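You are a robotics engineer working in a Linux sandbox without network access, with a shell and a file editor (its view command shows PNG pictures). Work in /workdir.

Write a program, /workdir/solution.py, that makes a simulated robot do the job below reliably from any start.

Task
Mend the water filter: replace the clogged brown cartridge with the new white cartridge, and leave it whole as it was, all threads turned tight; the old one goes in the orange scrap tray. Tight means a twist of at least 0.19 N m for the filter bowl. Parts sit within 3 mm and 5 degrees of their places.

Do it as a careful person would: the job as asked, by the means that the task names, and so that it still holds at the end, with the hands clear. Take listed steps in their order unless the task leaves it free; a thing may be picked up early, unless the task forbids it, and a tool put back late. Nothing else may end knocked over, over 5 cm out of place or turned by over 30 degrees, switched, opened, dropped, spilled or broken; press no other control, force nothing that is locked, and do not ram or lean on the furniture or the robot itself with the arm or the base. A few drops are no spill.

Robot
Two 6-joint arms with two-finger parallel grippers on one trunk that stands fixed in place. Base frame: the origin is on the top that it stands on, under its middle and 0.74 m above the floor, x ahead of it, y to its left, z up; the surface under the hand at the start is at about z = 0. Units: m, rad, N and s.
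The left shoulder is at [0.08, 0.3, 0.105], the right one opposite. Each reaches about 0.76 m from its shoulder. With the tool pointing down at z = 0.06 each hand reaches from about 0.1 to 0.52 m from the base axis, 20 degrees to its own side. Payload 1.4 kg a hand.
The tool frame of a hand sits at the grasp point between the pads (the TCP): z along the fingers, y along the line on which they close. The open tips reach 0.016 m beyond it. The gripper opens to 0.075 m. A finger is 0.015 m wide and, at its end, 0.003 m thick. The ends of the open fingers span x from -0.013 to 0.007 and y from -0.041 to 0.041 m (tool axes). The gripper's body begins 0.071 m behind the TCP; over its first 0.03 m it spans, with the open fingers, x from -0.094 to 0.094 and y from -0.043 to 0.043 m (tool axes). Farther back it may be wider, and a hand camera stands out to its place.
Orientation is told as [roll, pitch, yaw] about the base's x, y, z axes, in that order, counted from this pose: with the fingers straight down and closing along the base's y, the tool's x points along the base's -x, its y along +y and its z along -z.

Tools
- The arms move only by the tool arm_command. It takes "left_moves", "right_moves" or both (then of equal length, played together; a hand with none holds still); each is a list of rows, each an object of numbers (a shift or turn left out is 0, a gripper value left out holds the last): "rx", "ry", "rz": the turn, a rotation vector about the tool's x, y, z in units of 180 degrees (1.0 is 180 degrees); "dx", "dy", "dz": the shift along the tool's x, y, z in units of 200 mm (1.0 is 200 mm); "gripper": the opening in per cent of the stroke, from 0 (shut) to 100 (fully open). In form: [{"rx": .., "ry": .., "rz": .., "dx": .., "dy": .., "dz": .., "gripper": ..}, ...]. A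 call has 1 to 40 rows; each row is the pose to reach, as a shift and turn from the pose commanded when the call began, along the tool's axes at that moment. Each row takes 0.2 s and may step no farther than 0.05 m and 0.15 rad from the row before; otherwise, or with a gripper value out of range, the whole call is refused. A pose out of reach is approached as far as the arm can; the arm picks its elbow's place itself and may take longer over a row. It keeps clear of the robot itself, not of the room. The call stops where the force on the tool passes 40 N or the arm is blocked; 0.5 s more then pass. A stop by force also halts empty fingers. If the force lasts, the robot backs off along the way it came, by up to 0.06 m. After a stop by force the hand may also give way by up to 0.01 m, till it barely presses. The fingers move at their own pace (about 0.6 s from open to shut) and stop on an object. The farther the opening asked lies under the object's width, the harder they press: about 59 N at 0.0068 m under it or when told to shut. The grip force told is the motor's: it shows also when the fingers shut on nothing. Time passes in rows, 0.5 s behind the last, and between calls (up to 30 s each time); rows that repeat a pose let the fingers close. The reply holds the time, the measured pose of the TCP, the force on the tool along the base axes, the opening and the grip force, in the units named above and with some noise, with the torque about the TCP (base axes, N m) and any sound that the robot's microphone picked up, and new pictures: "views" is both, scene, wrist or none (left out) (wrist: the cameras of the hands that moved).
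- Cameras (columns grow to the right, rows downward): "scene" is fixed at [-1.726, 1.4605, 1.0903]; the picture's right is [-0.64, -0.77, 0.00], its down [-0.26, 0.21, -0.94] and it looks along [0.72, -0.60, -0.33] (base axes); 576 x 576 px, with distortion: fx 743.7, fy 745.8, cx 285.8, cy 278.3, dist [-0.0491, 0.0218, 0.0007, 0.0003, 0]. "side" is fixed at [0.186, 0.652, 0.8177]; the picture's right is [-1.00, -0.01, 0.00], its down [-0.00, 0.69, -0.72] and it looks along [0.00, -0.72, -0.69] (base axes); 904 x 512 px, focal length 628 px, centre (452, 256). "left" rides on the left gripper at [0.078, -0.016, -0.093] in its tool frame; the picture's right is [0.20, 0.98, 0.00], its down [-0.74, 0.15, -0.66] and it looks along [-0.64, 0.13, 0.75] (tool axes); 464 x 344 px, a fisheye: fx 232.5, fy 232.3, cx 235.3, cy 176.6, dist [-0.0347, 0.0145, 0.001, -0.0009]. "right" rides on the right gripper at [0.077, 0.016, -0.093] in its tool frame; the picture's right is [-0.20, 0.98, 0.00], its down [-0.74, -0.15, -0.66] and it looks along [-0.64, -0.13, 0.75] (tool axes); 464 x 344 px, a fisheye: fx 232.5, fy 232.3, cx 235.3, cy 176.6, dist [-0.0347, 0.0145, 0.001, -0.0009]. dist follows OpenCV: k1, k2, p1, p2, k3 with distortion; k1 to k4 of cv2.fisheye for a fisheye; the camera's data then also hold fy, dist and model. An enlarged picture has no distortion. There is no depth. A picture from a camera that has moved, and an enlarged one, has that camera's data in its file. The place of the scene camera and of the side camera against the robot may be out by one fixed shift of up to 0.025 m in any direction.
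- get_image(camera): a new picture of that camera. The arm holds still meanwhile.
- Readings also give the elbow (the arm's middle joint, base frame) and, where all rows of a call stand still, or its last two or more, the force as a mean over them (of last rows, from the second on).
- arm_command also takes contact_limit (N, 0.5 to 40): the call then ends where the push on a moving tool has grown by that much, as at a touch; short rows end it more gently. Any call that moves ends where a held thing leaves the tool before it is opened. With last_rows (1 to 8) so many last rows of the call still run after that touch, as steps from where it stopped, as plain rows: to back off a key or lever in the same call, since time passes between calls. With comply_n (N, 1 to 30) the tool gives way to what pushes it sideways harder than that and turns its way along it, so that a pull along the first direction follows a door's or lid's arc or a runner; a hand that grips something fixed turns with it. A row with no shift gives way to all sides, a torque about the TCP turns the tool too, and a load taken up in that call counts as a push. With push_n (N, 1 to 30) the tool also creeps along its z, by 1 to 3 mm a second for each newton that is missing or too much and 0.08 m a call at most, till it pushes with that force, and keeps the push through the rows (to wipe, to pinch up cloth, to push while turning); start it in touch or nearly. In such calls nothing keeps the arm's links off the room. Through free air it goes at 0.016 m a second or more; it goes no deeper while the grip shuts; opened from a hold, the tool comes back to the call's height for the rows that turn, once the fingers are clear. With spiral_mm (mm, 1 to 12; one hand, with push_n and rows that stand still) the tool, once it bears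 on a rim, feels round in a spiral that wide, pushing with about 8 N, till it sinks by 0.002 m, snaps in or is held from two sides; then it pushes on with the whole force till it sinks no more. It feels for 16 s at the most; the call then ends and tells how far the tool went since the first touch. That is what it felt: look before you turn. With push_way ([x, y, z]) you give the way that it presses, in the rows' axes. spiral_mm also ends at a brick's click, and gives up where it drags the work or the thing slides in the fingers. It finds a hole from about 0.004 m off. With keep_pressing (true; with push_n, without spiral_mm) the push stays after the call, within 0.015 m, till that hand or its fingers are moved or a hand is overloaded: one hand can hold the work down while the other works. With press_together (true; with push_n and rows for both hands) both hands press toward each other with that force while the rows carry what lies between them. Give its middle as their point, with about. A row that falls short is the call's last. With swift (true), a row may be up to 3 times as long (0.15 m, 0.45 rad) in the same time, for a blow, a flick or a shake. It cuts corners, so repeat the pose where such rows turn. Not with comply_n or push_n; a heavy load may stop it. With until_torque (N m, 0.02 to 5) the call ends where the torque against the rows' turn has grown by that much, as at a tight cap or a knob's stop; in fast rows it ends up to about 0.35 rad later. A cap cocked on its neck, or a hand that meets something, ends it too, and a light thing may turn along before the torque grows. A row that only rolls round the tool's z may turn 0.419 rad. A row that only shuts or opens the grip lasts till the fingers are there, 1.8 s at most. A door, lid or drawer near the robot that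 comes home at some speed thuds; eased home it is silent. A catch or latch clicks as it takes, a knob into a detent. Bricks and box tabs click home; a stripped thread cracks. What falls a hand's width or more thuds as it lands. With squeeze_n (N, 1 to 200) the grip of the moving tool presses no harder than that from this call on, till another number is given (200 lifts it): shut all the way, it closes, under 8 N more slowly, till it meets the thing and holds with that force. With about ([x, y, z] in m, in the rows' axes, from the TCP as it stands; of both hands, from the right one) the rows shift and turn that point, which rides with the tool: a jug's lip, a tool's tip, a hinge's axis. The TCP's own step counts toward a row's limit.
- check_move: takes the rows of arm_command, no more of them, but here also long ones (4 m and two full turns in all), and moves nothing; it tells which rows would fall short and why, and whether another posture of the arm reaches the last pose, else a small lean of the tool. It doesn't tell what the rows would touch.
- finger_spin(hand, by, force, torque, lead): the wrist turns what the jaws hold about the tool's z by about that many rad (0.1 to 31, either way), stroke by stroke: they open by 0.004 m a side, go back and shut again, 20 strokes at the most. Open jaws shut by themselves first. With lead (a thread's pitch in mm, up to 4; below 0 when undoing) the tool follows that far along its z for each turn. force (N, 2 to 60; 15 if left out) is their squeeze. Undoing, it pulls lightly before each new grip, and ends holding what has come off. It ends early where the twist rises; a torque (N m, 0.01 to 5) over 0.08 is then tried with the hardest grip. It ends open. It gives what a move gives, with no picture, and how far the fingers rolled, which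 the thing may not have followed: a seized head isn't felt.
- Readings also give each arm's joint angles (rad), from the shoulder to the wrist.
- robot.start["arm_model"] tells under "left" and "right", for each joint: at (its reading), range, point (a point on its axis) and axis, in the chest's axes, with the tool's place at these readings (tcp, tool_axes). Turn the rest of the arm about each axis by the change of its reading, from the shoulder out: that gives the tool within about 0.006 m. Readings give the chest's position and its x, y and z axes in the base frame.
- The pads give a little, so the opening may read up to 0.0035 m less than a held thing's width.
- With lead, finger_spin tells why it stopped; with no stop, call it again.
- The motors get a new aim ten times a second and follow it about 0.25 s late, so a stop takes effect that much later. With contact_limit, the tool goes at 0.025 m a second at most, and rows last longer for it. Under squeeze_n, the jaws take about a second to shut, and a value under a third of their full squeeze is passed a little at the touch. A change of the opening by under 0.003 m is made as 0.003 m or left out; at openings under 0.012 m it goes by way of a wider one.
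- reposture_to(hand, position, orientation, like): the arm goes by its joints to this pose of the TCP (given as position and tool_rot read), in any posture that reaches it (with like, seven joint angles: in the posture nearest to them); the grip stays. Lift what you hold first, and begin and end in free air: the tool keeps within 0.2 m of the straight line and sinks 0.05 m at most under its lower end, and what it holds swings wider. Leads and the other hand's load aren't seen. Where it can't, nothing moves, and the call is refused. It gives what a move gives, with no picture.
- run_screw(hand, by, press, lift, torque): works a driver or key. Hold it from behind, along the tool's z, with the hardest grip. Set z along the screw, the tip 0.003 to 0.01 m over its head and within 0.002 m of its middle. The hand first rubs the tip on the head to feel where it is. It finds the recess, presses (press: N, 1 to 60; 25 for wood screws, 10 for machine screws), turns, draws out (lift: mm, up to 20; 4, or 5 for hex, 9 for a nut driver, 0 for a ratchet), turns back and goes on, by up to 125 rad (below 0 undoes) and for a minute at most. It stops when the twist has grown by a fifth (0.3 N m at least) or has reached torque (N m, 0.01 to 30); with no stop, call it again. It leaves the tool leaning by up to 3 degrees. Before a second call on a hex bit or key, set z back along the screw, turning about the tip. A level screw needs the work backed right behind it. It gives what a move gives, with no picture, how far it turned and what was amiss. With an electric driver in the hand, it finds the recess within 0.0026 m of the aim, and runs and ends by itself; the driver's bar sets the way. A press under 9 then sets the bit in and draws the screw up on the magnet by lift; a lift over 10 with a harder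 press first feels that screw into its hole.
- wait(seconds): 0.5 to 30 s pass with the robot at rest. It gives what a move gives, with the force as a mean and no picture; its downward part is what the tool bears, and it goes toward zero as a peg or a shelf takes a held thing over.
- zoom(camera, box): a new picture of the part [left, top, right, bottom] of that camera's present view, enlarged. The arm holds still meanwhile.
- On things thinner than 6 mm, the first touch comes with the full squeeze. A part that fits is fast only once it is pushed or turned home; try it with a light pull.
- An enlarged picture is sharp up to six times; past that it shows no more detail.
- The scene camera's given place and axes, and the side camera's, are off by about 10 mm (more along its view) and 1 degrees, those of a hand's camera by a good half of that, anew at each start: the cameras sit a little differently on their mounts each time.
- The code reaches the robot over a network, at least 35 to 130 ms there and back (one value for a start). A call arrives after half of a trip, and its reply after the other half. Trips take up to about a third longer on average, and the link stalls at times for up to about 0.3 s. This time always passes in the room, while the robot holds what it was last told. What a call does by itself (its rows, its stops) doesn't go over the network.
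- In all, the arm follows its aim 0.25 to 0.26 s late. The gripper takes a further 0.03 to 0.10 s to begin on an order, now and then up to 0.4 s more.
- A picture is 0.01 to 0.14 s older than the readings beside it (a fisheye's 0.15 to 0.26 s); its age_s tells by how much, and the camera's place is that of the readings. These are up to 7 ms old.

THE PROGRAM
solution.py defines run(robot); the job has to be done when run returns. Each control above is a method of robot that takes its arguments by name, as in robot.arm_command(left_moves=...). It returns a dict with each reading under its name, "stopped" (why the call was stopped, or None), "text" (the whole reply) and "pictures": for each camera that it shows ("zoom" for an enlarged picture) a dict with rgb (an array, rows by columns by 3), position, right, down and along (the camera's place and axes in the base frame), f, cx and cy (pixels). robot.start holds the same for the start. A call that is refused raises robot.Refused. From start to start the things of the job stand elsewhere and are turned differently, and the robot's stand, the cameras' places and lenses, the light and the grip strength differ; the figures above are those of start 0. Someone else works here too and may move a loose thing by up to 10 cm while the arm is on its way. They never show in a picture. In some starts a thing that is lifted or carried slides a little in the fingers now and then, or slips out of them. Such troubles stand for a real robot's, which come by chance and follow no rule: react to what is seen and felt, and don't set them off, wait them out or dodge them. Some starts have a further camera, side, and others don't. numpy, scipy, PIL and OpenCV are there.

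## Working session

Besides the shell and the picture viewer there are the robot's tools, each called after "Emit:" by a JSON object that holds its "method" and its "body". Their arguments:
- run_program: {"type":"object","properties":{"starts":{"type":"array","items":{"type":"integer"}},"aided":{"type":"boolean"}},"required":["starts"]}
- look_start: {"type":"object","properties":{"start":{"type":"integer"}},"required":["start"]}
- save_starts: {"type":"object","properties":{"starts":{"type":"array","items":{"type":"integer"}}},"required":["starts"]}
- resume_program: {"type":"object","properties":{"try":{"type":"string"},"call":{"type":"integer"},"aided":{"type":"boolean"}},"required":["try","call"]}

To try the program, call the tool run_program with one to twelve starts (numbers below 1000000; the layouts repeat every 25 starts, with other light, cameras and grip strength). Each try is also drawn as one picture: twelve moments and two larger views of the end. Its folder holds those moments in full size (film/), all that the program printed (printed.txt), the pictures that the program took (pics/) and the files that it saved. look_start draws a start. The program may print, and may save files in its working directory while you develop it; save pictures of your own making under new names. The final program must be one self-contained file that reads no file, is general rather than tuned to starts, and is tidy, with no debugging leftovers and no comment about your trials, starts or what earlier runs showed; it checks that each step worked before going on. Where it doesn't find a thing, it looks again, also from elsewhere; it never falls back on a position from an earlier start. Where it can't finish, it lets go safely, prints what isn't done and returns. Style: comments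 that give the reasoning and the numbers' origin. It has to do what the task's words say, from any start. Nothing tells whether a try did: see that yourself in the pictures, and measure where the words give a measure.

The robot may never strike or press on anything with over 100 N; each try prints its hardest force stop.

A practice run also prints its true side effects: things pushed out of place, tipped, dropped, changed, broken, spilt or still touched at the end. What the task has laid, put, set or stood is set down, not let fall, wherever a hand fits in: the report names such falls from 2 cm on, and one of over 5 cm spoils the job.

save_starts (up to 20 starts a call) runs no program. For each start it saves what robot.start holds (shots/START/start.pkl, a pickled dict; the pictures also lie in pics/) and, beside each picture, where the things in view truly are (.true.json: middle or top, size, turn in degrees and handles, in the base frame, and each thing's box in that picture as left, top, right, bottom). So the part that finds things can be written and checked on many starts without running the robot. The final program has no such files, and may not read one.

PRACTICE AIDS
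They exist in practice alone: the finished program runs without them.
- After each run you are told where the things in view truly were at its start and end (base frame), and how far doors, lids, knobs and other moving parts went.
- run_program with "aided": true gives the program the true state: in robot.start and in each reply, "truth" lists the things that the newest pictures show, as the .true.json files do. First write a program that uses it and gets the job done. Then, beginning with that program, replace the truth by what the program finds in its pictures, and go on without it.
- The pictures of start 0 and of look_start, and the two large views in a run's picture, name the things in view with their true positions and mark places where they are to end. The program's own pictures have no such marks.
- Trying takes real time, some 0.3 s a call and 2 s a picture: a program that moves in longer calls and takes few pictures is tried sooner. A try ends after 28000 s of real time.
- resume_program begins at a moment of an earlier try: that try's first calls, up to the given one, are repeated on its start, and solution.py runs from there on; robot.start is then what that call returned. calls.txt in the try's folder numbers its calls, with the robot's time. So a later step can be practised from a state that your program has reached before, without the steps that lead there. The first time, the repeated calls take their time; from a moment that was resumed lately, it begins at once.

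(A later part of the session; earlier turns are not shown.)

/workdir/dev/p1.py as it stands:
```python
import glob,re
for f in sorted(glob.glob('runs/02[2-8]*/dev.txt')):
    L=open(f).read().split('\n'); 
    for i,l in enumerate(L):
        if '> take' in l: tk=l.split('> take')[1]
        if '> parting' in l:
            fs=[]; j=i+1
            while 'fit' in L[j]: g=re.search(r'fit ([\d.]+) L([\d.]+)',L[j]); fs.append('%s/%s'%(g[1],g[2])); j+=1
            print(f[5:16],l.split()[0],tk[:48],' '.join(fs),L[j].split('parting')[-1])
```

```bash
cd /workdir && cat src/p1.py src/p2.py
```

```text
"""Mend the water filter: swap the clogged brown cartridge for the white one.

From the bottom up the filter is: a base bolted to the table, the brown
cartridge, a mesh, the resin cartridge, a mesh, the carbon cartridge, the green
strainer, and over them all the screwed-on bowl. Each part has a spigot on top
and a socket below. A cartridge sits loose on its spigot; the meshes and the
strainer are push fits, so each comes up with the cartridge under it.

The arms' readings are a centimetre out, and the spigots allow about 2 mm. So
the readings only steer short moves: before every grasp and every fit the hand's
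own camera measures the parts against the fingers and against each other.

Units are m, rad and N. A pose is a pair (position, rotation matrix).
"""
import itertools
from collections import namedtuple

import cv2
import numpy as np
from scipy.sparse.csgraph import dijkstra
from scipy.spatial import ConvexHull
from scipy.spatial.distance import cdist
from scipy.spatial.transform import Rotation


class Trouble(Exception):
    """A step did not work out."""


class Blocked(Trouble):
    """An arm finds no clear way to where it should go."""


# ---------------------------------------------------------------- geometry

UP = np.array([0.0, 0.0, 1.0])
LEVEL = np.eye(3)
DOWN = np.diag([-1.0, 1.0, -1.0])  # the tool's axes with the fingers straight down
DEG = np.pi / 180
norm = np.linalg.norm


def rot(vector):
    vector = np.asarray(vector, float)
    return Rotation.from_rotvec(vector.reshape(-1, 3)).as_matrix().reshape(vector.shape + (3,))


def rotvec(R):
    return Rotation.from_matrix(R).as_rotvec()


def yawed(angle):
    return rot(np.multiply.outer(angle, UP))


def heading(angle):
    return np.stack([np.cos(angle), np.sin(angle), 0 * angle], -1)


def bearing(vector):
    return np.arctan2(vector[..., 1], vector[..., 0])


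def leaning(yaw, tilt):
    """The tool with its fingers tilted from straight down toward the heading yaw."""
    return yawed(yaw) @ rot(np.multiply.outer(tilt, [0, -1, 0])) @ DOWN


def swing(a, b):
    """The shortest rotation vector that turns the unit vector a into b."""
    axis = np.cross(a, b)
    return axis * np.arctan2(norm(axis), a @ b) / (norm(axis) + 1e-12)


def compose(a, b):
    """Pose b, given in the axes of pose a (or of many poses a), in the outer axes."""
    return a[0] + a[1] @ b[0], a[1] @ b[1]


def inverse(a):
    return -a[1].T @ a[0], a[1].T


def shifted(pose, by):
    return pose[0] + by, pose[1]


def backed(pose, distance):
    """The tool drawn back along its fingers."""
    return pose[0] - distance * pose[1][..., 2], pose[1]


def raised(pose, height):
    """A thing moved along its own axis."""
    return backed(pose, -height)


def mated(slot, seat, R):
    """The tool's pose, near the orientation R, that puts slot (in tool axes) on seat, axis to axis."""
    R = rot(swing(R @ slot[1][:, 2], seat[1][:, 2])) @ R
    return seat[0] - R @ slot[0], R


def arc(pose, axis, angle, step):
    """Poses that swing about the z of the pose axis."""
    turns = rot(np.outer(np.linspace(0, angle, int(abs(angle) / step) + 2), axis[1][:, 2]))
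    return list(zip(axis[0] + turns @ (pose[0] - axis[0]), turns @ pose[1]))


def bent(poses, by):
    """The same path, shifted little by little until it ends that much aside."""
    return [shifted(pose, by * share) for pose, share in zip(poses, np.linspace(0, 1, len(poses)))]


def circle(radius, z, n=12):
    return radius * heading(np.arange(n) * 2 * np.pi / n) + z * UP


def between(a, b, n):
    """n poses in even steps from a to b, without a itself."""
    turn = rotvec(b[1] @ a[1].T)
    return [(a[0] + (b[0] - a[0]) * k / n, rot(turn * k / n) @ a[1]) for k in range(1, n + 1)]


# -------------------------------------------------------------- kinematics
# Lengths and joint ranges are those of robot.start["arm_model"].

UPPER_ARM, FOREARM, ELBOW_KINK = 0.264, 0.2522, 0.2403
SHOULDER_OUT, SHOULDER_UP, WRIST_LINK = 0.02, 0.105, 0.074
WRIST = np.array([-0.044, 0.0, -0.167])  # where the last two axes cross, in tool axes
JOINT_LOW = np.array([-2.58, -1.53, 0.04, -1.53, -1.53, -2.05])
JOINT_HIGH = np.array([2.58, 2.05, 3.05, 1.53, 1.53, 2.05])


def solve_arm(foot, p, R):
    """Joint angles for tool poses, how far they are inside their ranges, and the arm's corners."""
    wrist = p + R @ WRIST
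    azimuth = bearing(wrist - foot)
    out, across = heading(azimuth), heading(azimuth + np.pi / 2)
    x, z = R[..., 0], R[..., 2]
    pitch = np.arctan2((z * out).sum(-1), z[..., 2]) % (2 * np.pi)
    side = np.arcsin(np.clip((z * across).sum(-1), -1, 1))
    link = np.sin(pitch)[..., None] * out + np.cos(pitch)[..., None] * UP
    back = np.cross(across, link)
    roll = np.arctan2((np.cross(back, x) * z).sum(-1), (back * x).sum(-1))
    shoulder, knuckle = foot + SHOULDER_OUT * out + SHOULDER_UP * UP, wrist - WRIST_LINK * link
    span = knuckle - shoulder
    length = norm(span, axis=-1)
    bend = np.arccos(np.clip((length**2 - UPPER_ARM**2 - FOREARM**2) / (2 * UPPER_ARM * FOREARM), -1, 1))
    lift = np.arctan2((span * out).sum(-1), span[..., 2]) - np.arctan2(
        FOREARM * np.sin(bend), UPPER_ARM + FOREARM * np.cos(bend))
    q = np.stack([azimuth, lift, bend + ELBOW_KINK, pitch - lift - bend - ELBOW_KINK, side, roll], -1)
    # A stretched elbow or a wrist over the foot's axis needs wide swings for small steps.
    room = np.minimum.reduce([np.minimum(q - JOINT_LOW, JOINT_HIGH - q).min(-1), 5 * (0.515 - length),
                              10 * (((wrist - foot) * out).sum(-1) - 0.05)])
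    elbow = shoulder + UPPER_ARM * (np.sin(lift)[..., None] * out + np.cos(lift)[..., None] * UP)
    return q, room, (shoulder, elbow, knuckle, wrist, back)


def tool_at(foot, q):
    """The tool's poses at these joint angles."""
    azimuth, lift, bend, wrist_pitch, side, roll = np.moveaxis(q, -1, 0)[..., None]
    out, across = heading(azimuth[..., 0]), heading(azimuth[..., 0] + np.pi / 2)
    upper, fore, link = (np.sin(angle) * out + np.cos(angle) * UP
                         for angle in (lift, lift + bend - ELBOW_KINK, lift + bend + wrist_pitch))
    wrist = foot + SHOULDER_OUT * out + SHOULDER_UP * UP + UPPER_ARM * upper + FOREARM * fore + WRIST_LINK * link
    z, back = np.cos(side) * link + np.sin(side) * across, np.cross(across, link)
    x = np.cos(roll) * back + np.sin(roll) * np.cross(z, back)
    R = np.stack([x, np.cross(z, x), z], -1)
    return wrist - R @ WRIST, R


# --------------------------------------------------------------- obstacles
# An obstacle is a function that gives each point's distance from it.

def post(centre, radius, top):
    def distance(X):
        out, over = norm(X[..., :2] - centre[:2], axis=-1) - radius, X[..., 2] - top
        return np.hypot(np.maximum(out, 0), np.maximum(over, 0)) + np.minimum(np.maximum(out, over), 0)
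    return distance


def convex(pose, faces):
    """A body bounded by faces (normal, offset) in its own axes."""
    normals = np.array([n for n, _ in faces], float)
    offsets = np.array([d for _, d in faces])
    return lambda X: ((X - pose[0]) @ pose[1] @ normals.T - offsets).max(-1)


def block(pose, half_x, half_y, top):
    def distance(X):
        local = (X - pose[0]) @ pose[1]
        beyond = np.concatenate([abs(local[..., :2]), local[..., 2:]], -1) - [half_x, half_y, top]
        return norm(np.maximum(beyond, 0), axis=-1) + np.minimum(beyond.max(-1), 0)
    return distance


def rod(a, b, radius):
    def distance(X):
        along = ((X - a) * (b - a)).sum(-1) / ((b - a)**2).sum(-1)
        return norm(X - a - np.clip(along, 0, 1)[..., None] * (b - a), axis=-1) - radius
    return distance


def balls(centres, radii):
    return lambda X: (cdist(X.reshape(-1, 3), centres) - radii).min(-1).reshape(X.shape[:-1])


def fixtures():
    """The table and the robot's own mast, which leans back from a round foot at the origin."""
    return {"table": lambda X: X[..., 2],
            "mast foot": post(np.zeros(3), 0.048, 0.085),
            "mast": rod(np.array([0, 0, 0.06]), np.array([-0.085, 0, 0.6]), 0.025)}


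# The hand as balls (x, y, z, radius) in tool axes, sized from pictures of it and from
# the robot's description. A finger's y counts from its inner face.
FINGER_BALLS = np.array([[1, 2, 10, 7], [-6, 4, -8, 12], [-22, 6, -24, 12], [0, 10, -32, 14],
                         [-42, 12, -46, 17], [-2, 15, -55, 18], [-70, 12, -66, 15]]) / 1000
PALM_BALLS = np.array([[x, y, -89, 18] for x in (-78, -44, -10) for y in (-32, 0, 32)]
                      + [[-44, 0, -125, 36], [30, 0, -100, 12], [55, 0, -100, 12]]) / 1000
CAMERA_BALL = np.array([0.083, 0.016, -0.099, 0.019])  # on the right hand; mirrored on the left


# -------------------------------------------------------------------- arms

FULL_OPENING = 0.075
DRAG = np.array([0.13, 0.16, 0.13, 0.5, 0.45, 0.5]) * DEG  # two thirds of the lag that friction gives each joint
LEVER = np.array([0.3, 0.3, 0.3, 0.24, 0.17, 0.12])  # about how far the hand moves per radian of each joint


def camera_pose(picture):
    axes = np.transpose([picture[name] for name in ("right", "down", "along")])
    return np.array(picture["position"], float), Rotation.from_matrix(axes).as_matrix()


class Arm:
    """One arm: its readings, its shape, and moves that check their own outcome."""

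    def __init__(self, robot, side, room):
        self.robot, self.side, self.room = robot, side, room
        self.mirror = np.array([1, 1 if side == "right" else -1, 1])
        self.foot = np.array(robot.start["arm_model"][side]["point"][0]) * [1, 1, 0]
        self.other = None
        self.held = None  # the pile in the fingers, with its pose in tool axes
        self.hold = self.stance = None  # how it was taken, and how it seemed to lean as it stood
        self.way_out = None  # where to draw back to while the hand is at work on something
        self.rest = self.look_pose(-30, 0, 0.3)  # with the elbow over the foot, out of the other hand's way
        self.failed = []  # joint angles at which something went wrong
        self.table_tint = None
        self.note(robot.start)
        # The camera's pose in tool axes, as the robot gives it and as measured.
        self.given_camera = self.camera = compose(inverse(self.pose), camera_pose(robot.start["pictures"][side]))
        self.aim = self.pose  # the commanded pose; the soft joints rest a few mm off it

    def note(self, reply):
        def read(name):
            return np.array(reply[f"{self.side}_{name}"], float)
        self.pose = read("position"), Rotation.from_euler("xyz", read("tool_rot")).as_matrix() @ DOWN
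        self.force, self.torque, self.gap = read("ft_force"), read("torque"), float(read("finger_gap"))

    def azimuth(self, point):
        return bearing(point - self.foot)

    def body(self, p, R, opening=None):
        """Balls that cover the arm at these poses: 13 for the links, then palm, fingers and load.

        With an opening, the hand is taken to be empty and that far open.
        """
        _, room, (shoulder, elbow, knuckle, wrist, back) = solve_arm(self.foot, p, R)
        links = [shoulder + (elbow - shoulder) * t for t in np.linspace(0, 1, 6)]
        links += [elbow + (knuckle - elbow) * t for t in np.linspace(0.2, 1, 5)] + [wrist, wrist - 0.06 * back]
        radii = [0.05] + [0.035] * 4 + [0.045] + [0.03] * 4 + [0.04, 0.036, 0.036]
        finger = FINGER_BALLS + [0, (opening or self.gap) / 2, 0, 0]
        hand = np.vstack([PALM_BALLS, CAMERA_BALL * [*self.mirror, 1], finger, finger * [1, -1, 1, 1]]
                         + ([self.held.balls()] if self.held and not opening else []))
        centres = p[..., None, :] + hand[:, :3] @ np.swapaxes(R, -1, -2)
        return np.concatenate([np.stack(links, -2), centres], -2), np.r_[radii, hand[:, 3]], room

    def clearance(self, p, R, target=None, opening=None):
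        """Least distance from anything at each pose; the end of a joint's range counts as near.

        With a target, the poses are those of some later work on it: the hand may meet
        it, the fingers may come near the table, and the other arm will be at rest.
        """
        centres, radii, room = self.body(p, R, opening)
        hand, fingers = 13, 14 + len(PALM_BALLS)
        other = self.other.body(*self.other.rest, FULL_OPENING) if target else self.other.body(*self.other.pose)
        other[1][5] = 0.09  # the robot's own guard keeps this far from an elbow
        obstacles = {**self.room, "arm": balls(*other[:2]), "its foot": post(self.other.foot, 0.05, 0.1)}
        least = 0.3 * (room - 0.03)
        for key, distance in obstacles.items():
            part = slice(1, hand if key is target else fingers if target and key == "table" else None)
            least = np.minimum(least, (distance(centres[..., part, :]) - radii[part]).min(-1))
        for own in (post(self.foot, 0.05, 0.14), rod(centres[..., :1, :], centres[..., 5:6, :], 0.036)):
            least = np.minimum(least, (own(centres[..., hand:, :]) - radii[hand:]).min(-1))
        return least

    def look_pose(self, inward, roll, reach=0.26):
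        """A pose high over everything: the leaflet is 0.265 m tall, and z = 0.33 needs this much tilt."""
        azimuth, roll = np.array([inward, roll]) * self.mirror[1] * DEG
        return self.foot + reach * heading(azimuth) + 0.33 * UP, leaning(azimuth, 52 * DEG) @ yawed(roll)

    def rows(self, poses, gripper=None):
        rows, last = [], np.zeros(3)
        for pose in poses:
            shift, turn = compose(inverse(self.aim), pose)
            turn = rotvec(turn)
            # Past half a turn the vector has to go on growing, or the wrist would go back the other way.
            last = min(turn, turn * (1 - 2 * np.pi / (norm(turn) + 1e-9)), key=lambda v: norm(v - last) + 1e-6 * norm(v))
            row = dict(zip(("dx", "dy", "dz", "rx", "ry", "rz"), np.r_[shift / 0.2, last / np.pi].tolist()))
            rows.append(row if gripper is None else dict(row, gripper=gripper))
        return rows

    def play(self, poses, gripper=None, **options):
        return play({self: poses}, gripper, **options)

    def reaches(self, poses):
        """Asks the robot, whose guard knows its shape better."""
        picks = np.unique(np.linspace(0, len(poses) - 1, min(len(poses), 40)).astype(int))
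        reply = self.robot.check_move(**{self.side + "_moves": self.rows([poses[k] for k in picks])})
        return "every row is in reach" in reply["text"]

    def line(self, pose, step=0.02, start=None):
        start = start or self.aim
        size = max(norm(pose[0] - start[0]), 0.2 * norm(rotvec(pose[1] @ start[1].T)))
        return between(start, pose, max(1, int(np.ceil(size / step))))

    def joints(self, pose):
        return solve_arm(self.foot, *pose)[0]

    def nudge(self, pose, step=0.01):
        """A short move in free air that allows for friction, so that the reading ends on pose.

        Any lag beyond friction's comes from a load or from a stop. Counting the aim anew leaves it in place.
        """
        now, goal = self.joints(self.pose), self.joints(pose)
        lag = np.clip(self.joints(self.aim) - now, -1.5 * DRAG, 1.5 * DRAG)
        self.aim = tool_at(self.foot, now + lag)
        lead = np.clip(lag + 3 * (goal - now), np.minimum(lag, -DRAG), np.maximum(lag, DRAG))
        aim = tool_at(self.foot, goal + lead)
        return self.play(self.line(aim, step) + [aim])

    def glide(self, pose, step=0.01):
        """Like nudge, where a stop means that something is in the way."""
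        stopped = self.nudge(pose, step)
        if stopped:
            raise Trouble(f"the {self.side} hand was stopped: {stopped}")

    def grip(self, opening, squeeze=200):
        self.play([self.aim], float(np.clip(opening / FULL_OPENING, 0, 1) * 100), squeeze_n=squeeze)

    def route(self, goal, upright, seed):
        """Poses from here to goal, along a roadmap of straight moves of the joints that favours open space.

        With upright the load leans by no more than 20 degrees on the way.
        """
        rng, count = np.random.default_rng(seed), 500 * (seed + 1)
        ends = np.array([self.joints(self.aim), self.joints(goal)])
        plumb = self.aim[1].T @ UP
        azimuth = rng.uniform(ends[:, 0].min() - 0.5, ends[:, 0].max() + 0.5, count)
        p = self.foot + rng.uniform(0.14, 0.38, (count, 1)) * heading(azimuth) + rng.uniform(0.1, 0.38, (count, 1)) * UP
        yaw = azimuth + rng.normal(0, 0.8, count)
        if upright:
            R = yawed(yaw - bearing(self.aim[1][:, 1]) + np.pi / 2) @ self.aim[1]
        else:
            R = leaning(yaw, rng.uniform(0, 90 * DEG, count)) @ yawed(rng.normal(0, 0.6, count))
        spread = solve_arm(self.foot, p, R)[0][self.clearance(p, R) > 0.025][:60 * (seed + 1)]
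        near = np.repeat(ends, 80, 0) + rng.normal(size=(160, 6)) * rng.uniform(0.05, 0.3, (160, 1))

        def clearance(q):
            p, R = tool_at(self.foot, q)
            return np.where(upright & (R[:, 2] @ plumb < np.cos(20 * DEG)), -1, self.clearance(p, R))

        def toll(clear):
            return 1 + (np.maximum(0.05 - clear, 0) / 0.012)**2

        near = near[np.argsort(-clearance(near).reshape(2, 80))[:, :12] + [[0], [80]]].reshape(-1, 6)
        nodes = np.vstack([ends, near, spread])
        least = min(0.012, clearance(ends).min() - 0.002)
        length = norm((nodes[:, None] - nodes) * LEVER, axis=-1) + 1e-6
        cost, checked = length + 0.03, set()  # what a move costs at least, until it has been checked
        while True:
            total, previous = dijkstra(np.where(np.isfinite(cost), cost, 0), indices=1, return_predecessors=True)
            if not np.isfinite(total[0]):
                return None
            chain = [0]
            while chain[-1] != 1:
                chain.append(previous[chain[-1]])
            unchecked = [move for move in zip(chain, chain[1:]) if move not in checked]
            if not unchecked:
                break
            for i, j in unchecked:
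                clear = clearance(np.linspace(nodes[i], nodes[j], int(length[i, j] / 0.015) + 2))
                cost[i, j] = cost[j, i] = (0.03 + length[i, j] * toll(clear).mean()) if clear.min() > least else np.inf
                checked |= {(i, j), (j, i)}
        q = np.vstack([np.linspace(nodes[i], nodes[j], int(length[i, j] / 0.004) + 2)[1:] for i, j in zip(chain, chain[1:])])
        poses = [self.aim]
        for pose in zip(*tool_at(self.foot, q)):
            if len(self.line(pose, 0.022, poses[-1])) > 1:
                poses.append(pose)
        return poses[1:] + self.line(goal, 0.022, poses[-1])

    def travel(self, goal):
        upright = bool(self.held) and CARBON in self.held.parts  # it stands loose on the mesh below it
        for seed in range(3):
            poses = self.route(goal, upright, seed)
            if poses and self.reaches(poses):
                stopped = self.play(poses + [goal])
                if stopped:
                    raise Trouble(f"the {self.side} arm was stopped on its way: {stopped}")
                return
        self.failed.append(self.joints(goal))
        raise Blocked(f"the {self.side} arm finds no clear way")


def play(moves, gripper=None, **options):
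    """Plays lists of poses on one or both arms. Returns why the robot stopped or fell short, or None."""
    count, robot = max(len(poses) for poses in moves.values()), next(iter(moves)).robot
    for first in range(0, count, 40):
        picks = range(first, min(first + 40, count))
        parts = {arm: [poses[min(k, len(poses) - 1)] for k in picks] for arm, poses in moves.items()}
        reply = robot.arm_command(**{arm.side + "_moves": arm.rows(poses, gripper) for arm, poses in parts.items()},
                                  **options)
        stopped = reply["stopped"] or ("out of reach" if "out of reach" in reply["text"] else None)
        for arm, poses in parts.items():
            arm.note(reply)
            arm.other.note(reply)
            arm.aim = arm.pose if stopped else poses[-1]
        if stopped:
            return stopped
    return None


def rise(arm):
    """Poses from the start up to looking height, before anything is known of the table.

    The hand tilts late, unless its reach asks for it sooner, and its camera keeps over one
    spot. So it sweeps little space that it didn't fill at the start.
    """
    p, R = arm.aim
    azimuth, camera = arm.azimuth(p), CAMERA_BALL[:3] * [1, 0, 1]
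    poses, spot = [arm.aim], p + R @ camera
    for z in np.linspace(p[2], 0.33, 16)[1:]:
        tilts = np.linspace(np.interp(z, [0.17, 0.33], [0, 50]), 60, 40) * DEG
        turned = rot(-np.outer(tilts, heading(azimuth + np.pi / 2))) @ R
        places = (spot - turned @ camera) * [1, 1, 0] + z * UP
        k = np.argmax(solve_arm(arm.foot, places, turned)[1] > 0.06)
        poses += arm.line((places[k], turned[k]), 0.025, poses[-1])
    return poses[1:]
```

```bash
cd /workdir && cat src/p3.py src/p4.py
```

```text
# ------------------------------------------------------------------ shapes

class Shape:
    """The outline of a thing about its own z axis.

    Drums and open tubes (radius, bottom, top) hide what is behind them. Rings (radius, z), the
    two flanks of walls (radius, bottom, top) and straight lines (from, to) show as edges. So do
    the sides (from, to, height) of a plate: by their foot if they face the eye, else by their top.
    """

    def __init__(self, drums=(), rings=(), walls=(), lines=(), tubes=(), sides=()):
        self.drums, self.rings, self.walls = list(drums), list(rings), list(walls)
        self.lines, self.tubes, self.sides = list(lines), list(tubes), list(sides)

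    def __add__(self, other):
        return Shape(**{kind: items + vars(other)[kind] for kind, items in vars(self).items()})

    def raised(self, by):
        drums, walls, tubes = ([(r, a + by, b + by) for r, a, b in items] for items in (self.drums, self.walls, self.tubes))
        return Shape(drums, [(r, z + by) for r, z in self.rings], walls, self.lines, tubes, self.sides)

    def edges(self, eye, step):
        """Points about step apart on the edges that show from eye, and the edges' directions there."""
        points, tangents, lines = [], [], list(self.lines)
        for radius, z in self.rings:
            ring = circle(radius, z, int(2 * np.pi * radius / step) + 6)
            points.append(ring)
            tangents.append(np.cross(UP, ring) / radius)
        for radius, bottom, top in self.walls:
            flank = np.arccos(min(radius / norm(eye[:2]), 1))
            for side in radius * heading(bearing(eye) + np.array([flank, -flank])):
                lines.append((side + bottom * UP, side + top * UP))
        for a, b, height in self.sides:
            lines.append(np.array([a, b]) + height * UP * (np.cross(b - a, UP) @ (eye - a) < 0))
        for a, b in lines:
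            n = int(norm(b - a) / step) + 1
            points.append(a + np.outer((np.arange(n) + 0.5) / n, b - a))
            tangents.append(np.tile((b - a) / norm(b - a), (n, 1)))
        points, tangents = np.vstack(points), np.vstack(tangents)
        shown = ~self.hides(points, eye)
        return points[shown], tangents[shown]

    def hides(self, points, eye):
        way, hidden = eye - points + 1e-9, np.zeros(len(points), bool)
        a, b, c = ((u[:, :2] * v[:, :2]).sum(1) for u, v in ((way, way), (points, way), (points, points)))
        for k, (radius, bottom, top) in enumerate(self.drums + self.tubes):  # shrunk a little, not to hide its own edges
            root = np.sqrt(np.maximum(b * b - a * (c - (radius - 2e-4)**2), 0))
            near, far = (-root - b) / a, (root - b) / a
            caps = np.sort([(bottom + 1e-4 - points[:, 2]) / way[:, 2], (top - 1e-4 - points[:, 2]) / way[:, 2]], 0).clip(0, 1)
            through = (k >= len(self.drums)) & (near < caps[0]) & (caps[1] < far)
            hidden |= (np.minimum(far, caps[1]) > np.maximum(near, caps[0])) & ~through
        return hidden


def drum(radius, bottom, top):
    return Shape([(radius, bottom, top)], [(radius, bottom), (radius, top)], [(radius, bottom, top)])


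def polygon(corners, closed=True):
    corners = np.array(corners, float)
    return Shape(lines=list(zip(corners, np.roll(corners, -1, 0)))[:None if closed else -1])


def rectangle(half_x, half_y, z):
    return np.array([[half_x, half_y, z], [-half_x, half_y, z], [-half_x, -half_y, z], [half_x, -half_y, z]])


# The right hand at full opening (x, y, z in mm, tool axes; the left is its mirror image), measured
# from its camera's pictures: the finger edges that always show, and the corners of a finger and the palm.
FINGER_EDGES = np.array([
    [(5, 37.7, 16), (-3, 37.3, 14.5)], [(5, -38.3, 15.6), (-3, -37.6, 14.3)],
    [(-5.1, 36.9, 13), (-44.9, 39, -36.1)], [(-5, -37.2, 13), (-45.1, -38.1, -36)],
    [(5.9, 40.3, 15), (8.2, 43.9, -11.9)], [(6.2, -40.7, 15), (8, -43.5, -12)],
    [(7.5, 45, -14), (-4.9, 68, -41.5)], [(7.3, -44.9, -14), (-3, -69.7, -40.7)]]) / 1000
FINGER_CORNERS = np.array([(7, 36.5, 17), (-4, 36.5, 16), (7, 42, 17), (-57, 37.5, -48), (15, 37.5, -66),
                           (-4, 71, -41), (-12, 74, -50), (8, 62, -70), (-60, 58, -70)]) / 1000
PALM_CORNERS = np.array(list(itertools.product((-96, 8), (-62, 62), (-68, -110)))) / 1000


# ------------------------------------------------------------------- views

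Sight = namedtuple("Sight", "pose match length")  # match: the share of the edges, that long in all, that fit


class View:
    """A hand camera's picture, placed by the arm's readings and the camera's measured mount."""

    def __init__(self, arm, picture):
        self.arm, self.rgb = arm, picture["rgb"]
        self.tool = compose(camera_pose(picture), inverse(arm.given_camera))
        self.eye, self.axes = compose(self.tool, arm.camera)
        self.focal = np.array([picture["f"], picture.get("fy", picture["f"])])
        self.centre, self.lens = np.array([picture["cx"], picture["cy"]]), np.r_[1, picture["dist"][:4]]
        finger = FINGER_CORNERS - [0, (FULL_OPENING - arm.gap) / 2, 0]
        self.hand = [ConvexHull(corners).equations for corners in (finger, finger * [1, -1, 1], PALM_CORNERS)]
        self.screens = []  # (shape, pose) of whatever else stands in the way
        # Logarithms make edges and colours the same in light and shade. Colour edges count double.
        logs = np.log(self.rgb.astype(np.float32) + 25)
        self.soft = cv2.GaussianBlur(2 * logs - logs.mean(2, keepdims=True), (0, 0), 0.8)

    def project(self, X):
        local = (X - self.eye) @ self.axes
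        off = norm(local[..., :2], axis=-1) + 1e-12
        angle = np.arctan2(off, local[..., 2])
        bent = angle * np.polyval(self.lens[::-1], np.minimum(angle**2, 2.5))
        return local[..., :2] * (bent / off)[..., None] * self.focal + self.centre

    def shows(self, X):
        """Which points are inside the picture, whose corners past 1.09 rad are black, and not hidden."""
        pixels = self.project(X)
        shown = ((pixels > 4) & (pixels < np.array(self.rgb.shape[1::-1]) - 5)).all(-1)
        shown &= norm((pixels - self.centre) / self.focal, axis=-1) < 1.07
        eye, local = ((Y - self.tool[0]) @ self.tool[1] for Y in (self.eye, X))
        for faces in self.hand:  # with a margin, or its strong edges would be taken for a faint one beside them
            rate = (local - eye) @ faces[:, :3].T
            crossing = (0.0015 - faces[:, :3] @ eye - faces[:, 3]) / (rate + 1e-12)
            shown &= np.where(rate < 0, crossing, 0).max(-1) > np.where(rate < 0, np.inf, crossing).min(-1)
        for shape, (p, R) in self.screens:
            shown &= ~shape.hides((X - p) @ R, (self.eye - p) @ R)
        return shown

    def outline(self, shape, pose, pivot, step):
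        """The shape's edges in the picture: pixels, normals, weights, and how they answer to its motion."""
        p, R = pose
        points, tangents = shape.edges((self.eye - p) @ R, step)
        X = p + points @ R.T
        shown = self.shows(X)
        X, tangents = X[shown], tangents[shown] @ R.T
        pixels = self.project(X)
        slopes = np.stack([(self.project(X + 1e-4 * axis) - pixels) / 1e-4 for axis in LEVEL], 2)
        along = np.einsum("nij,nj->ni", slopes, tangents)
        normals = along[:, ::-1] * [1, -1] / norm(along, axis=1)[:, None]
        across = np.einsum("ni,nij->nj", normals, slopes)
        weights = norm(along, axis=1) / norm(across, axis=1)  # an edge seen end-on counts for little
        return pixels, normals, weights, np.hstack([across, np.cross(X - p - R @ pivot, across)])

    def contrast(self, pixels, normals, reach):
        """Edge strength across each point, out to reach pixels either way."""
        lines = pixels[:, None] + np.arange(-reach - 1, reach + 2)[:, None] * normals[:, None]
        total = 0
        for aside in (-2.5, -0.8, 0.8, 2.5):  # averaging along the edge mutes grain and speckle
            at = (lines + aside * (normals[:, ::-1] * [1, -1])[:, None]).astype(np.float32)
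            total = total + cv2.remap(self.soft, at, None, cv2.INTER_LINEAR, borderMode=cv2.BORDER_REPLICATE)
        return norm(total[:, 2:] - total[:, :-2], axis=2) / 8

    def fit(self, shape, pose, spread, pivot=np.zeros(3), step=0.003):
        """Lays the shape on the picture's edges.

        The columns of spread are the likely errors of pose: a shift of pivot and a turn about it.
        """
        rng, moved, size = np.random.default_rng(0), np.zeros(spread.shape[1]), spread.shape[1]
        for stage, scale in enumerate((1, 0.3, 0, 0, 0, 0)):
            pixels, normals, weights, slopes = self.outline(shape, pose, pivot, step if scale else step / 2)
            if len(pixels) < 15:
                return Sight(pose, 0.0, 0.0)
            slopes, each = slopes @ spread, np.arange(len(pixels))
            if scale:  # a random search over the whole spread, on edges that are blurred less and less
                scatter = scale * np.sqrt((slopes**2).sum(1).mean())
                reach = int(3.2 * scatter) + 5
                edges = self.contrast(pixels, normals, reach)
                edges /= edges + 0.05
                trials = rng.normal(size=(4000, size)) * scale
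                for turn in range(7):
                    blur = max(1, scatter / 6 * 0.6**turn)
                    ridge = cv2.GaussianBlur(edges, (0, 1), blur) - cv2.GaussianBlur(edges, (0, 1), 3 * blur + 2)
                    ridge = np.pad(ridge / (ridge.std() + 1e-9), ((0, 0), (1, 1)))
                    at = np.rint(trials @ slopes.T).astype(int).clip(-reach - 1, reach + 1) + reach + 1
                    score = ridge[each, at] @ weights / weights.sum() - 0.015 * ((trials + moved)**2).sum(1)
                    best = trials[np.argsort(-score)[:40]]
                    jitter = rng.normal(size=(1000, size)) * rng.uniform(0.08, 0.4, (1000, 1)) * scale * 0.65**turn
                    trials = np.vstack([best, np.repeat(best, 25, 0) + jitter])
                change = best[0]
            else:  # then least squares on the nearest edge, with strays weighted down
                reach = max(3, 7 - stage)
                edges, steps = self.contrast(pixels, normals, reach), np.arange(-reach, reach + 1)
                k = np.argmax(edges * np.exp(-0.5 * (steps / reach)**2), 1).clip(1, 2 * reach - 1)
                before, peak, after = (edges[each, k + d] for d in (-1, 0, 1))
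                found = (peak >= np.maximum(before, after)) * weights * peak**2 / (peak**2 + 0.03**2)
                offsets = steps[k] + (0.5 * (before - after) / np.minimum(before - 2 * peak + after, -1e-6)).clip(-1, 1)
                change = np.zeros(size)
                for _ in range(5):
                    weighted = slopes.T * found / (1 + (offsets - slopes @ change)**2)**2 / 4
                    change = np.linalg.solve(weighted @ slopes + np.eye(size), weighted @ offsets - moved)
            moved, motion = moved + change, spread @ change
            R = rot(motion[3:]) @ pose[1]
            pose = pose[0] + motion[:3] + (pose[1] - R) @ pivot, R
        match = found @ (abs(offsets - slopes @ change) < 1.2) / weights.sum()
        return Sight(pose, float(match), float(weights.sum() * step / 2))


def likely(shift, turn, axes=LEVEL):
    """A spread for View.fit from standard errors along and about the given axes."""
    return np.kron(np.eye(2), axes) * np.r_[np.broadcast_to(shift, 3), np.broadcast_to(turn, 3)]


def measure_mount(arm, picture):
    """The camera sits about 5 mm and 0.6 degrees off its given place; its own fingers show which way."""
    view = View(arm, picture)
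    view.hand = []
    fingers = Shape(lines=FINGER_EDGES * arm.mirror)
    seen = view.fit(fingers, view.tool, likely(0.005, 0.01), arm.camera[0], 0.002)
    if seen.match > 0.75:
        arm.camera = compose(inverse(seen.pose), (view.eye, view.axes))


# ------------------------------------------------------------------ things
# Sizes are measured from pictures. A thing's z starts at its underside.
# Each thing has a shape for View.fit, a pattern of (colour, points, weight) for scan,
# and a body for the arms to keep clear of.

Part = namedtuple("Part", "name radius height colour")
BASE = Part("base", 0.04, 0.042, "blue")
BROWN = Part("brown cartridge", 0.026, 0.025, "orange")
WHITE = Part("white cartridge", 0.026, 0.025, "white")
LOWER_MESH = Part("lower mesh", 0.0275, 0.01, "grey")
RESIN = Part("resin cartridge", 0.026, 0.025, "orange")
UPPER_MESH = Part("upper mesh", 0.0275, 0.01, "grey")
CARBON = Part("carbon cartridge", 0.026, 0.025, "grey")
STRAINER = Part("strainer", 0.0275, 0.0105, "green")
BOWL = Part("bowl", 0.034, 0.1455, "blue")
UPPER_PARTS = [RESIN, UPPER_MESH, CARBON, STRAINER]
CLOGGED = [BASE, BROWN, LOWER_MESH, *UPPER_PARTS, BOWL]
MENDED = [BASE, WHITE, LOWER_MESH, *UPPER_PARTS, BOWL]

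SPIGOT = 0.007  # its height; it is 0.016 wide, with a 0.002 chamfer
BOWL_SEAT = 0.0345  # the tight bowl's rim over the table
BOWL_CAP = 0.1275  # the cap's top over the rim; the eight-sided knob stands on it
KNOB = 0.034  # across its flats
PITCH, THREAD = 0.002, 0.006  # the thread's pitch and length


def outline_of(part):
    if part is BASE:
        neck = Shape([(0.029, 0.032, 0.04)], [(0.0293, 0.04)])
        plate = Shape(sides=[(a, b, 0.006) for a, b in polygon(rectangle(0.084, 0.0525, 0)).lines])
        return plate + drum(0.04, 0.006, 0.032) + neck
    if part is BOWL:  # clear between its blue collar and cap
        return Shape([(0.0335, 0, 0.012), (0.034, 0.1228, BOWL_CAP - 0.002), (0.017, BOWL_CAP, part.height)],
                     [(0.0306, 0.0117), (0.034, 0.1228), (0.0315, BOWL_CAP), (0.0176, part.height)],
                     [(0.0333, 0.012, 0.1228), (0.0176, BOWL_CAP, part.height)])
    return drum(part.radius, 0, part.height)


def border(half_x, half_y, z):
    corners = rectangle(half_x, half_y, z)
    return np.linspace(corners, np.roll(corners, -1, 0), 4, endpoint=False).reshape(-1, 3)


class Pile:
    """Parts that stand on one another: on the base, on the table or in a hand."""
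    step = 0.003
    loose = THREAD  # how far a bowl on the base still has to be screwed down

    def __init__(self, parts, pose=None):
        self.parts, self.pose = list(parts), pose

    name = property(lambda self: "filter" if BASE in self.parts else self.parts[0].name)
    least_match = property(lambda self: 0.4 if BASE in self.parts else 0.5)  # the base's edges are blue on blue
    turns = property(lambda self: np.arange(0, 180 if BASE in self.parts else 1, 15) * DEG)
    reach = property(lambda self: 0.085 if BASE in self.parts else max(part.radius for part in self.parts))
    top = property(lambda self: self.level(self.parts[-1]) + self.parts[-1].height)
    pivot = property(lambda self: self.top / 2 * UP)

    def level(self, part):
        if part is BOWL:
            return BOWL_SEAT + self.loose if BASE in self.parts else 0.0
        return sum(below.height for below in self.parts[:self.parts.index(part)])

    def shape(self):
        shape = sum((outline_of(part).raised(self.level(part)) for part in self.parts), Shape())
        if BOWL not in self.parts:
            return shape + Shape([(0.008, 0, 0.006)], [(0.004, SPIGOT)], [(0.008, 0, 0.005)]).raised(self.top)
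        if BASE not in self.parts:
            return shape + Shape(rings=[(0.0335, 0)], walls=[(0.0335, 0, 0.012)])
        inside = Shape([(0.0275, BASE.height, 0.147)])  # seen through the bowl, its edges are too faint
        return outline_of(BASE) + outline_of(BOWL).raised(self.level(BOWL)) + inside

    def screen(self):
        """What the pile hides when it is held. The bowl is clear but for its collar and its cap."""
        if BOWL in self.parts:
            return Shape([(0.035, 0.12, BOWL_CAP)], tubes=[(0.0345, -0.001, 0.013), (0.0295, -0.001, 0.013)])
        return Shape([(self.reach, 0, self.top)])

    def pattern(self):
        lid = self.parts[-1]
        top = circle(0.024, self.top - 0.02) if lid is BOWL else circle(0.017, self.top)
        if BASE in self.parts:
            return [(lid.colour, top, 0.4), ("blue", circle(0.032, 0.03), 0.2),
                    ("wood", border(0.07, 0.04, 0.006), -0.2), ("wood", border(0.1, 0.068, 0), 0.2)]
        return [(lid.colour, top, 0.6), ("wood", circle(self.reach + 0.017, min(self.top / 2, 0.012), 16), 0.4)]

    def body(self):
        centre = self.pose[0]
        pieces = [post(centre, 0.034, self.top - 0.018), post(centre, 0.018, self.top)] if BOWL in self.parts else [
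            post(centre, 0.028, self.top), post(centre, 0.008, self.top + SPIGOT)]
        if BASE in self.parts:  # with its two pipe stubs and its plate
            pieces += [post(centre, 0.04, 0.034), block(self.pose, 0.067, 0.012, 0.032),
                       block(self.pose, 0.084, 0.0525, 0.008)]
        return lambda X: np.minimum.reduce([piece(X) for piece in pieces])

    def balls(self):
        """The pile as an arm's load."""
        levels = np.linspace(0.005, self.top - 0.003, int(self.top / 0.035) + 2)
        centres = np.vstack([circle(self.reach - 0.006, z, 8) for z in levels])
        return np.c_[self.pose[0] + centres @ self.pose[1].T, np.full(len(centres), 0.009)]


def wall_behind(base, leaflet):
    """The base is bolted square to the table, 0.45 from its edge on the leaflet's side; there the wall rises."""
    back = base[1][:, 1] * np.sign((leaflet[0] - base[0]) @ base[1][:, 1])
    return lambda X: 0.45 - (X - base[0]) @ back


class Tray:
    name, pose, step, least_match = "scrap tray", None, 0.003, 0.7
    turns, reach, floor, top = np.arange(0, 180, 10) * DEG, 0.08, 0.004, 0.028
    pivot = top * UP

    def shape(self):
        return polygon(rectangle(0.065, 0.055, self.top))

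    def pattern(self):
        inside = np.vstack([border(0.056, 0.046, self.top), circle(0.025, self.top, 6)])
        return [("orange", inside, 0.6), ("orange", border(0.076, 0.066, self.top), -0.4)]

    def body(self):
        return block(self.pose, 0.065, 0.055, self.top)


class Leaflet:
    """The instructions, a leaning board that is only in the way."""
    name, pose, step, least_match = "leaflet", None, 0.008, 0.75
    turns, pivot, reach = np.arange(0, 360, 8) * DEG, 0.1 * UP, 0.09
    corners = np.array([[-0.21, 0.028, 0.265], [-0.21, -0.097, 0], [0.21, -0.097, 0], [0.21, 0.028, 0.265]])

    def shape(self):
        return polygon(self.corners, closed=False)  # its top edge is lost against the wall

    def pattern(self):
        sides = np.linspace(self.corners[1:3], self.corners[::3], 9)[1:8:2] * [0.9, 1, 1]
        face = np.linspace(sides[:, 0], sides[:, 1], 9).reshape(-1, 3).round(4)
        around = np.vstack([np.linspace([-0.2, -0.115, 0], [0.2, -0.115, 0], 9), rectangle(0.235, 0.015, 0) - [0, 0.085, 0]])
        return [("print", face, 0.6), ("wood", around, 0.4)]

    def body(self):
        """A wedge, grown by 0.015 since it is only seen from afar."""
        front = np.array([0, -0.265, 0.125]) / 0.293
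        back = np.array([0, 0.265, 0.069]) / 0.274
        faces = [(front, 0.088), (back, 0.094), ((1, 0, 0), 0.21), ((-1, 0, 0), 0.21), (UP, 0.265), ((0, -1, 0), 0.097)]
        return convex(self.pose, [(normal, offset + 0.015) for normal, offset in faces])
```

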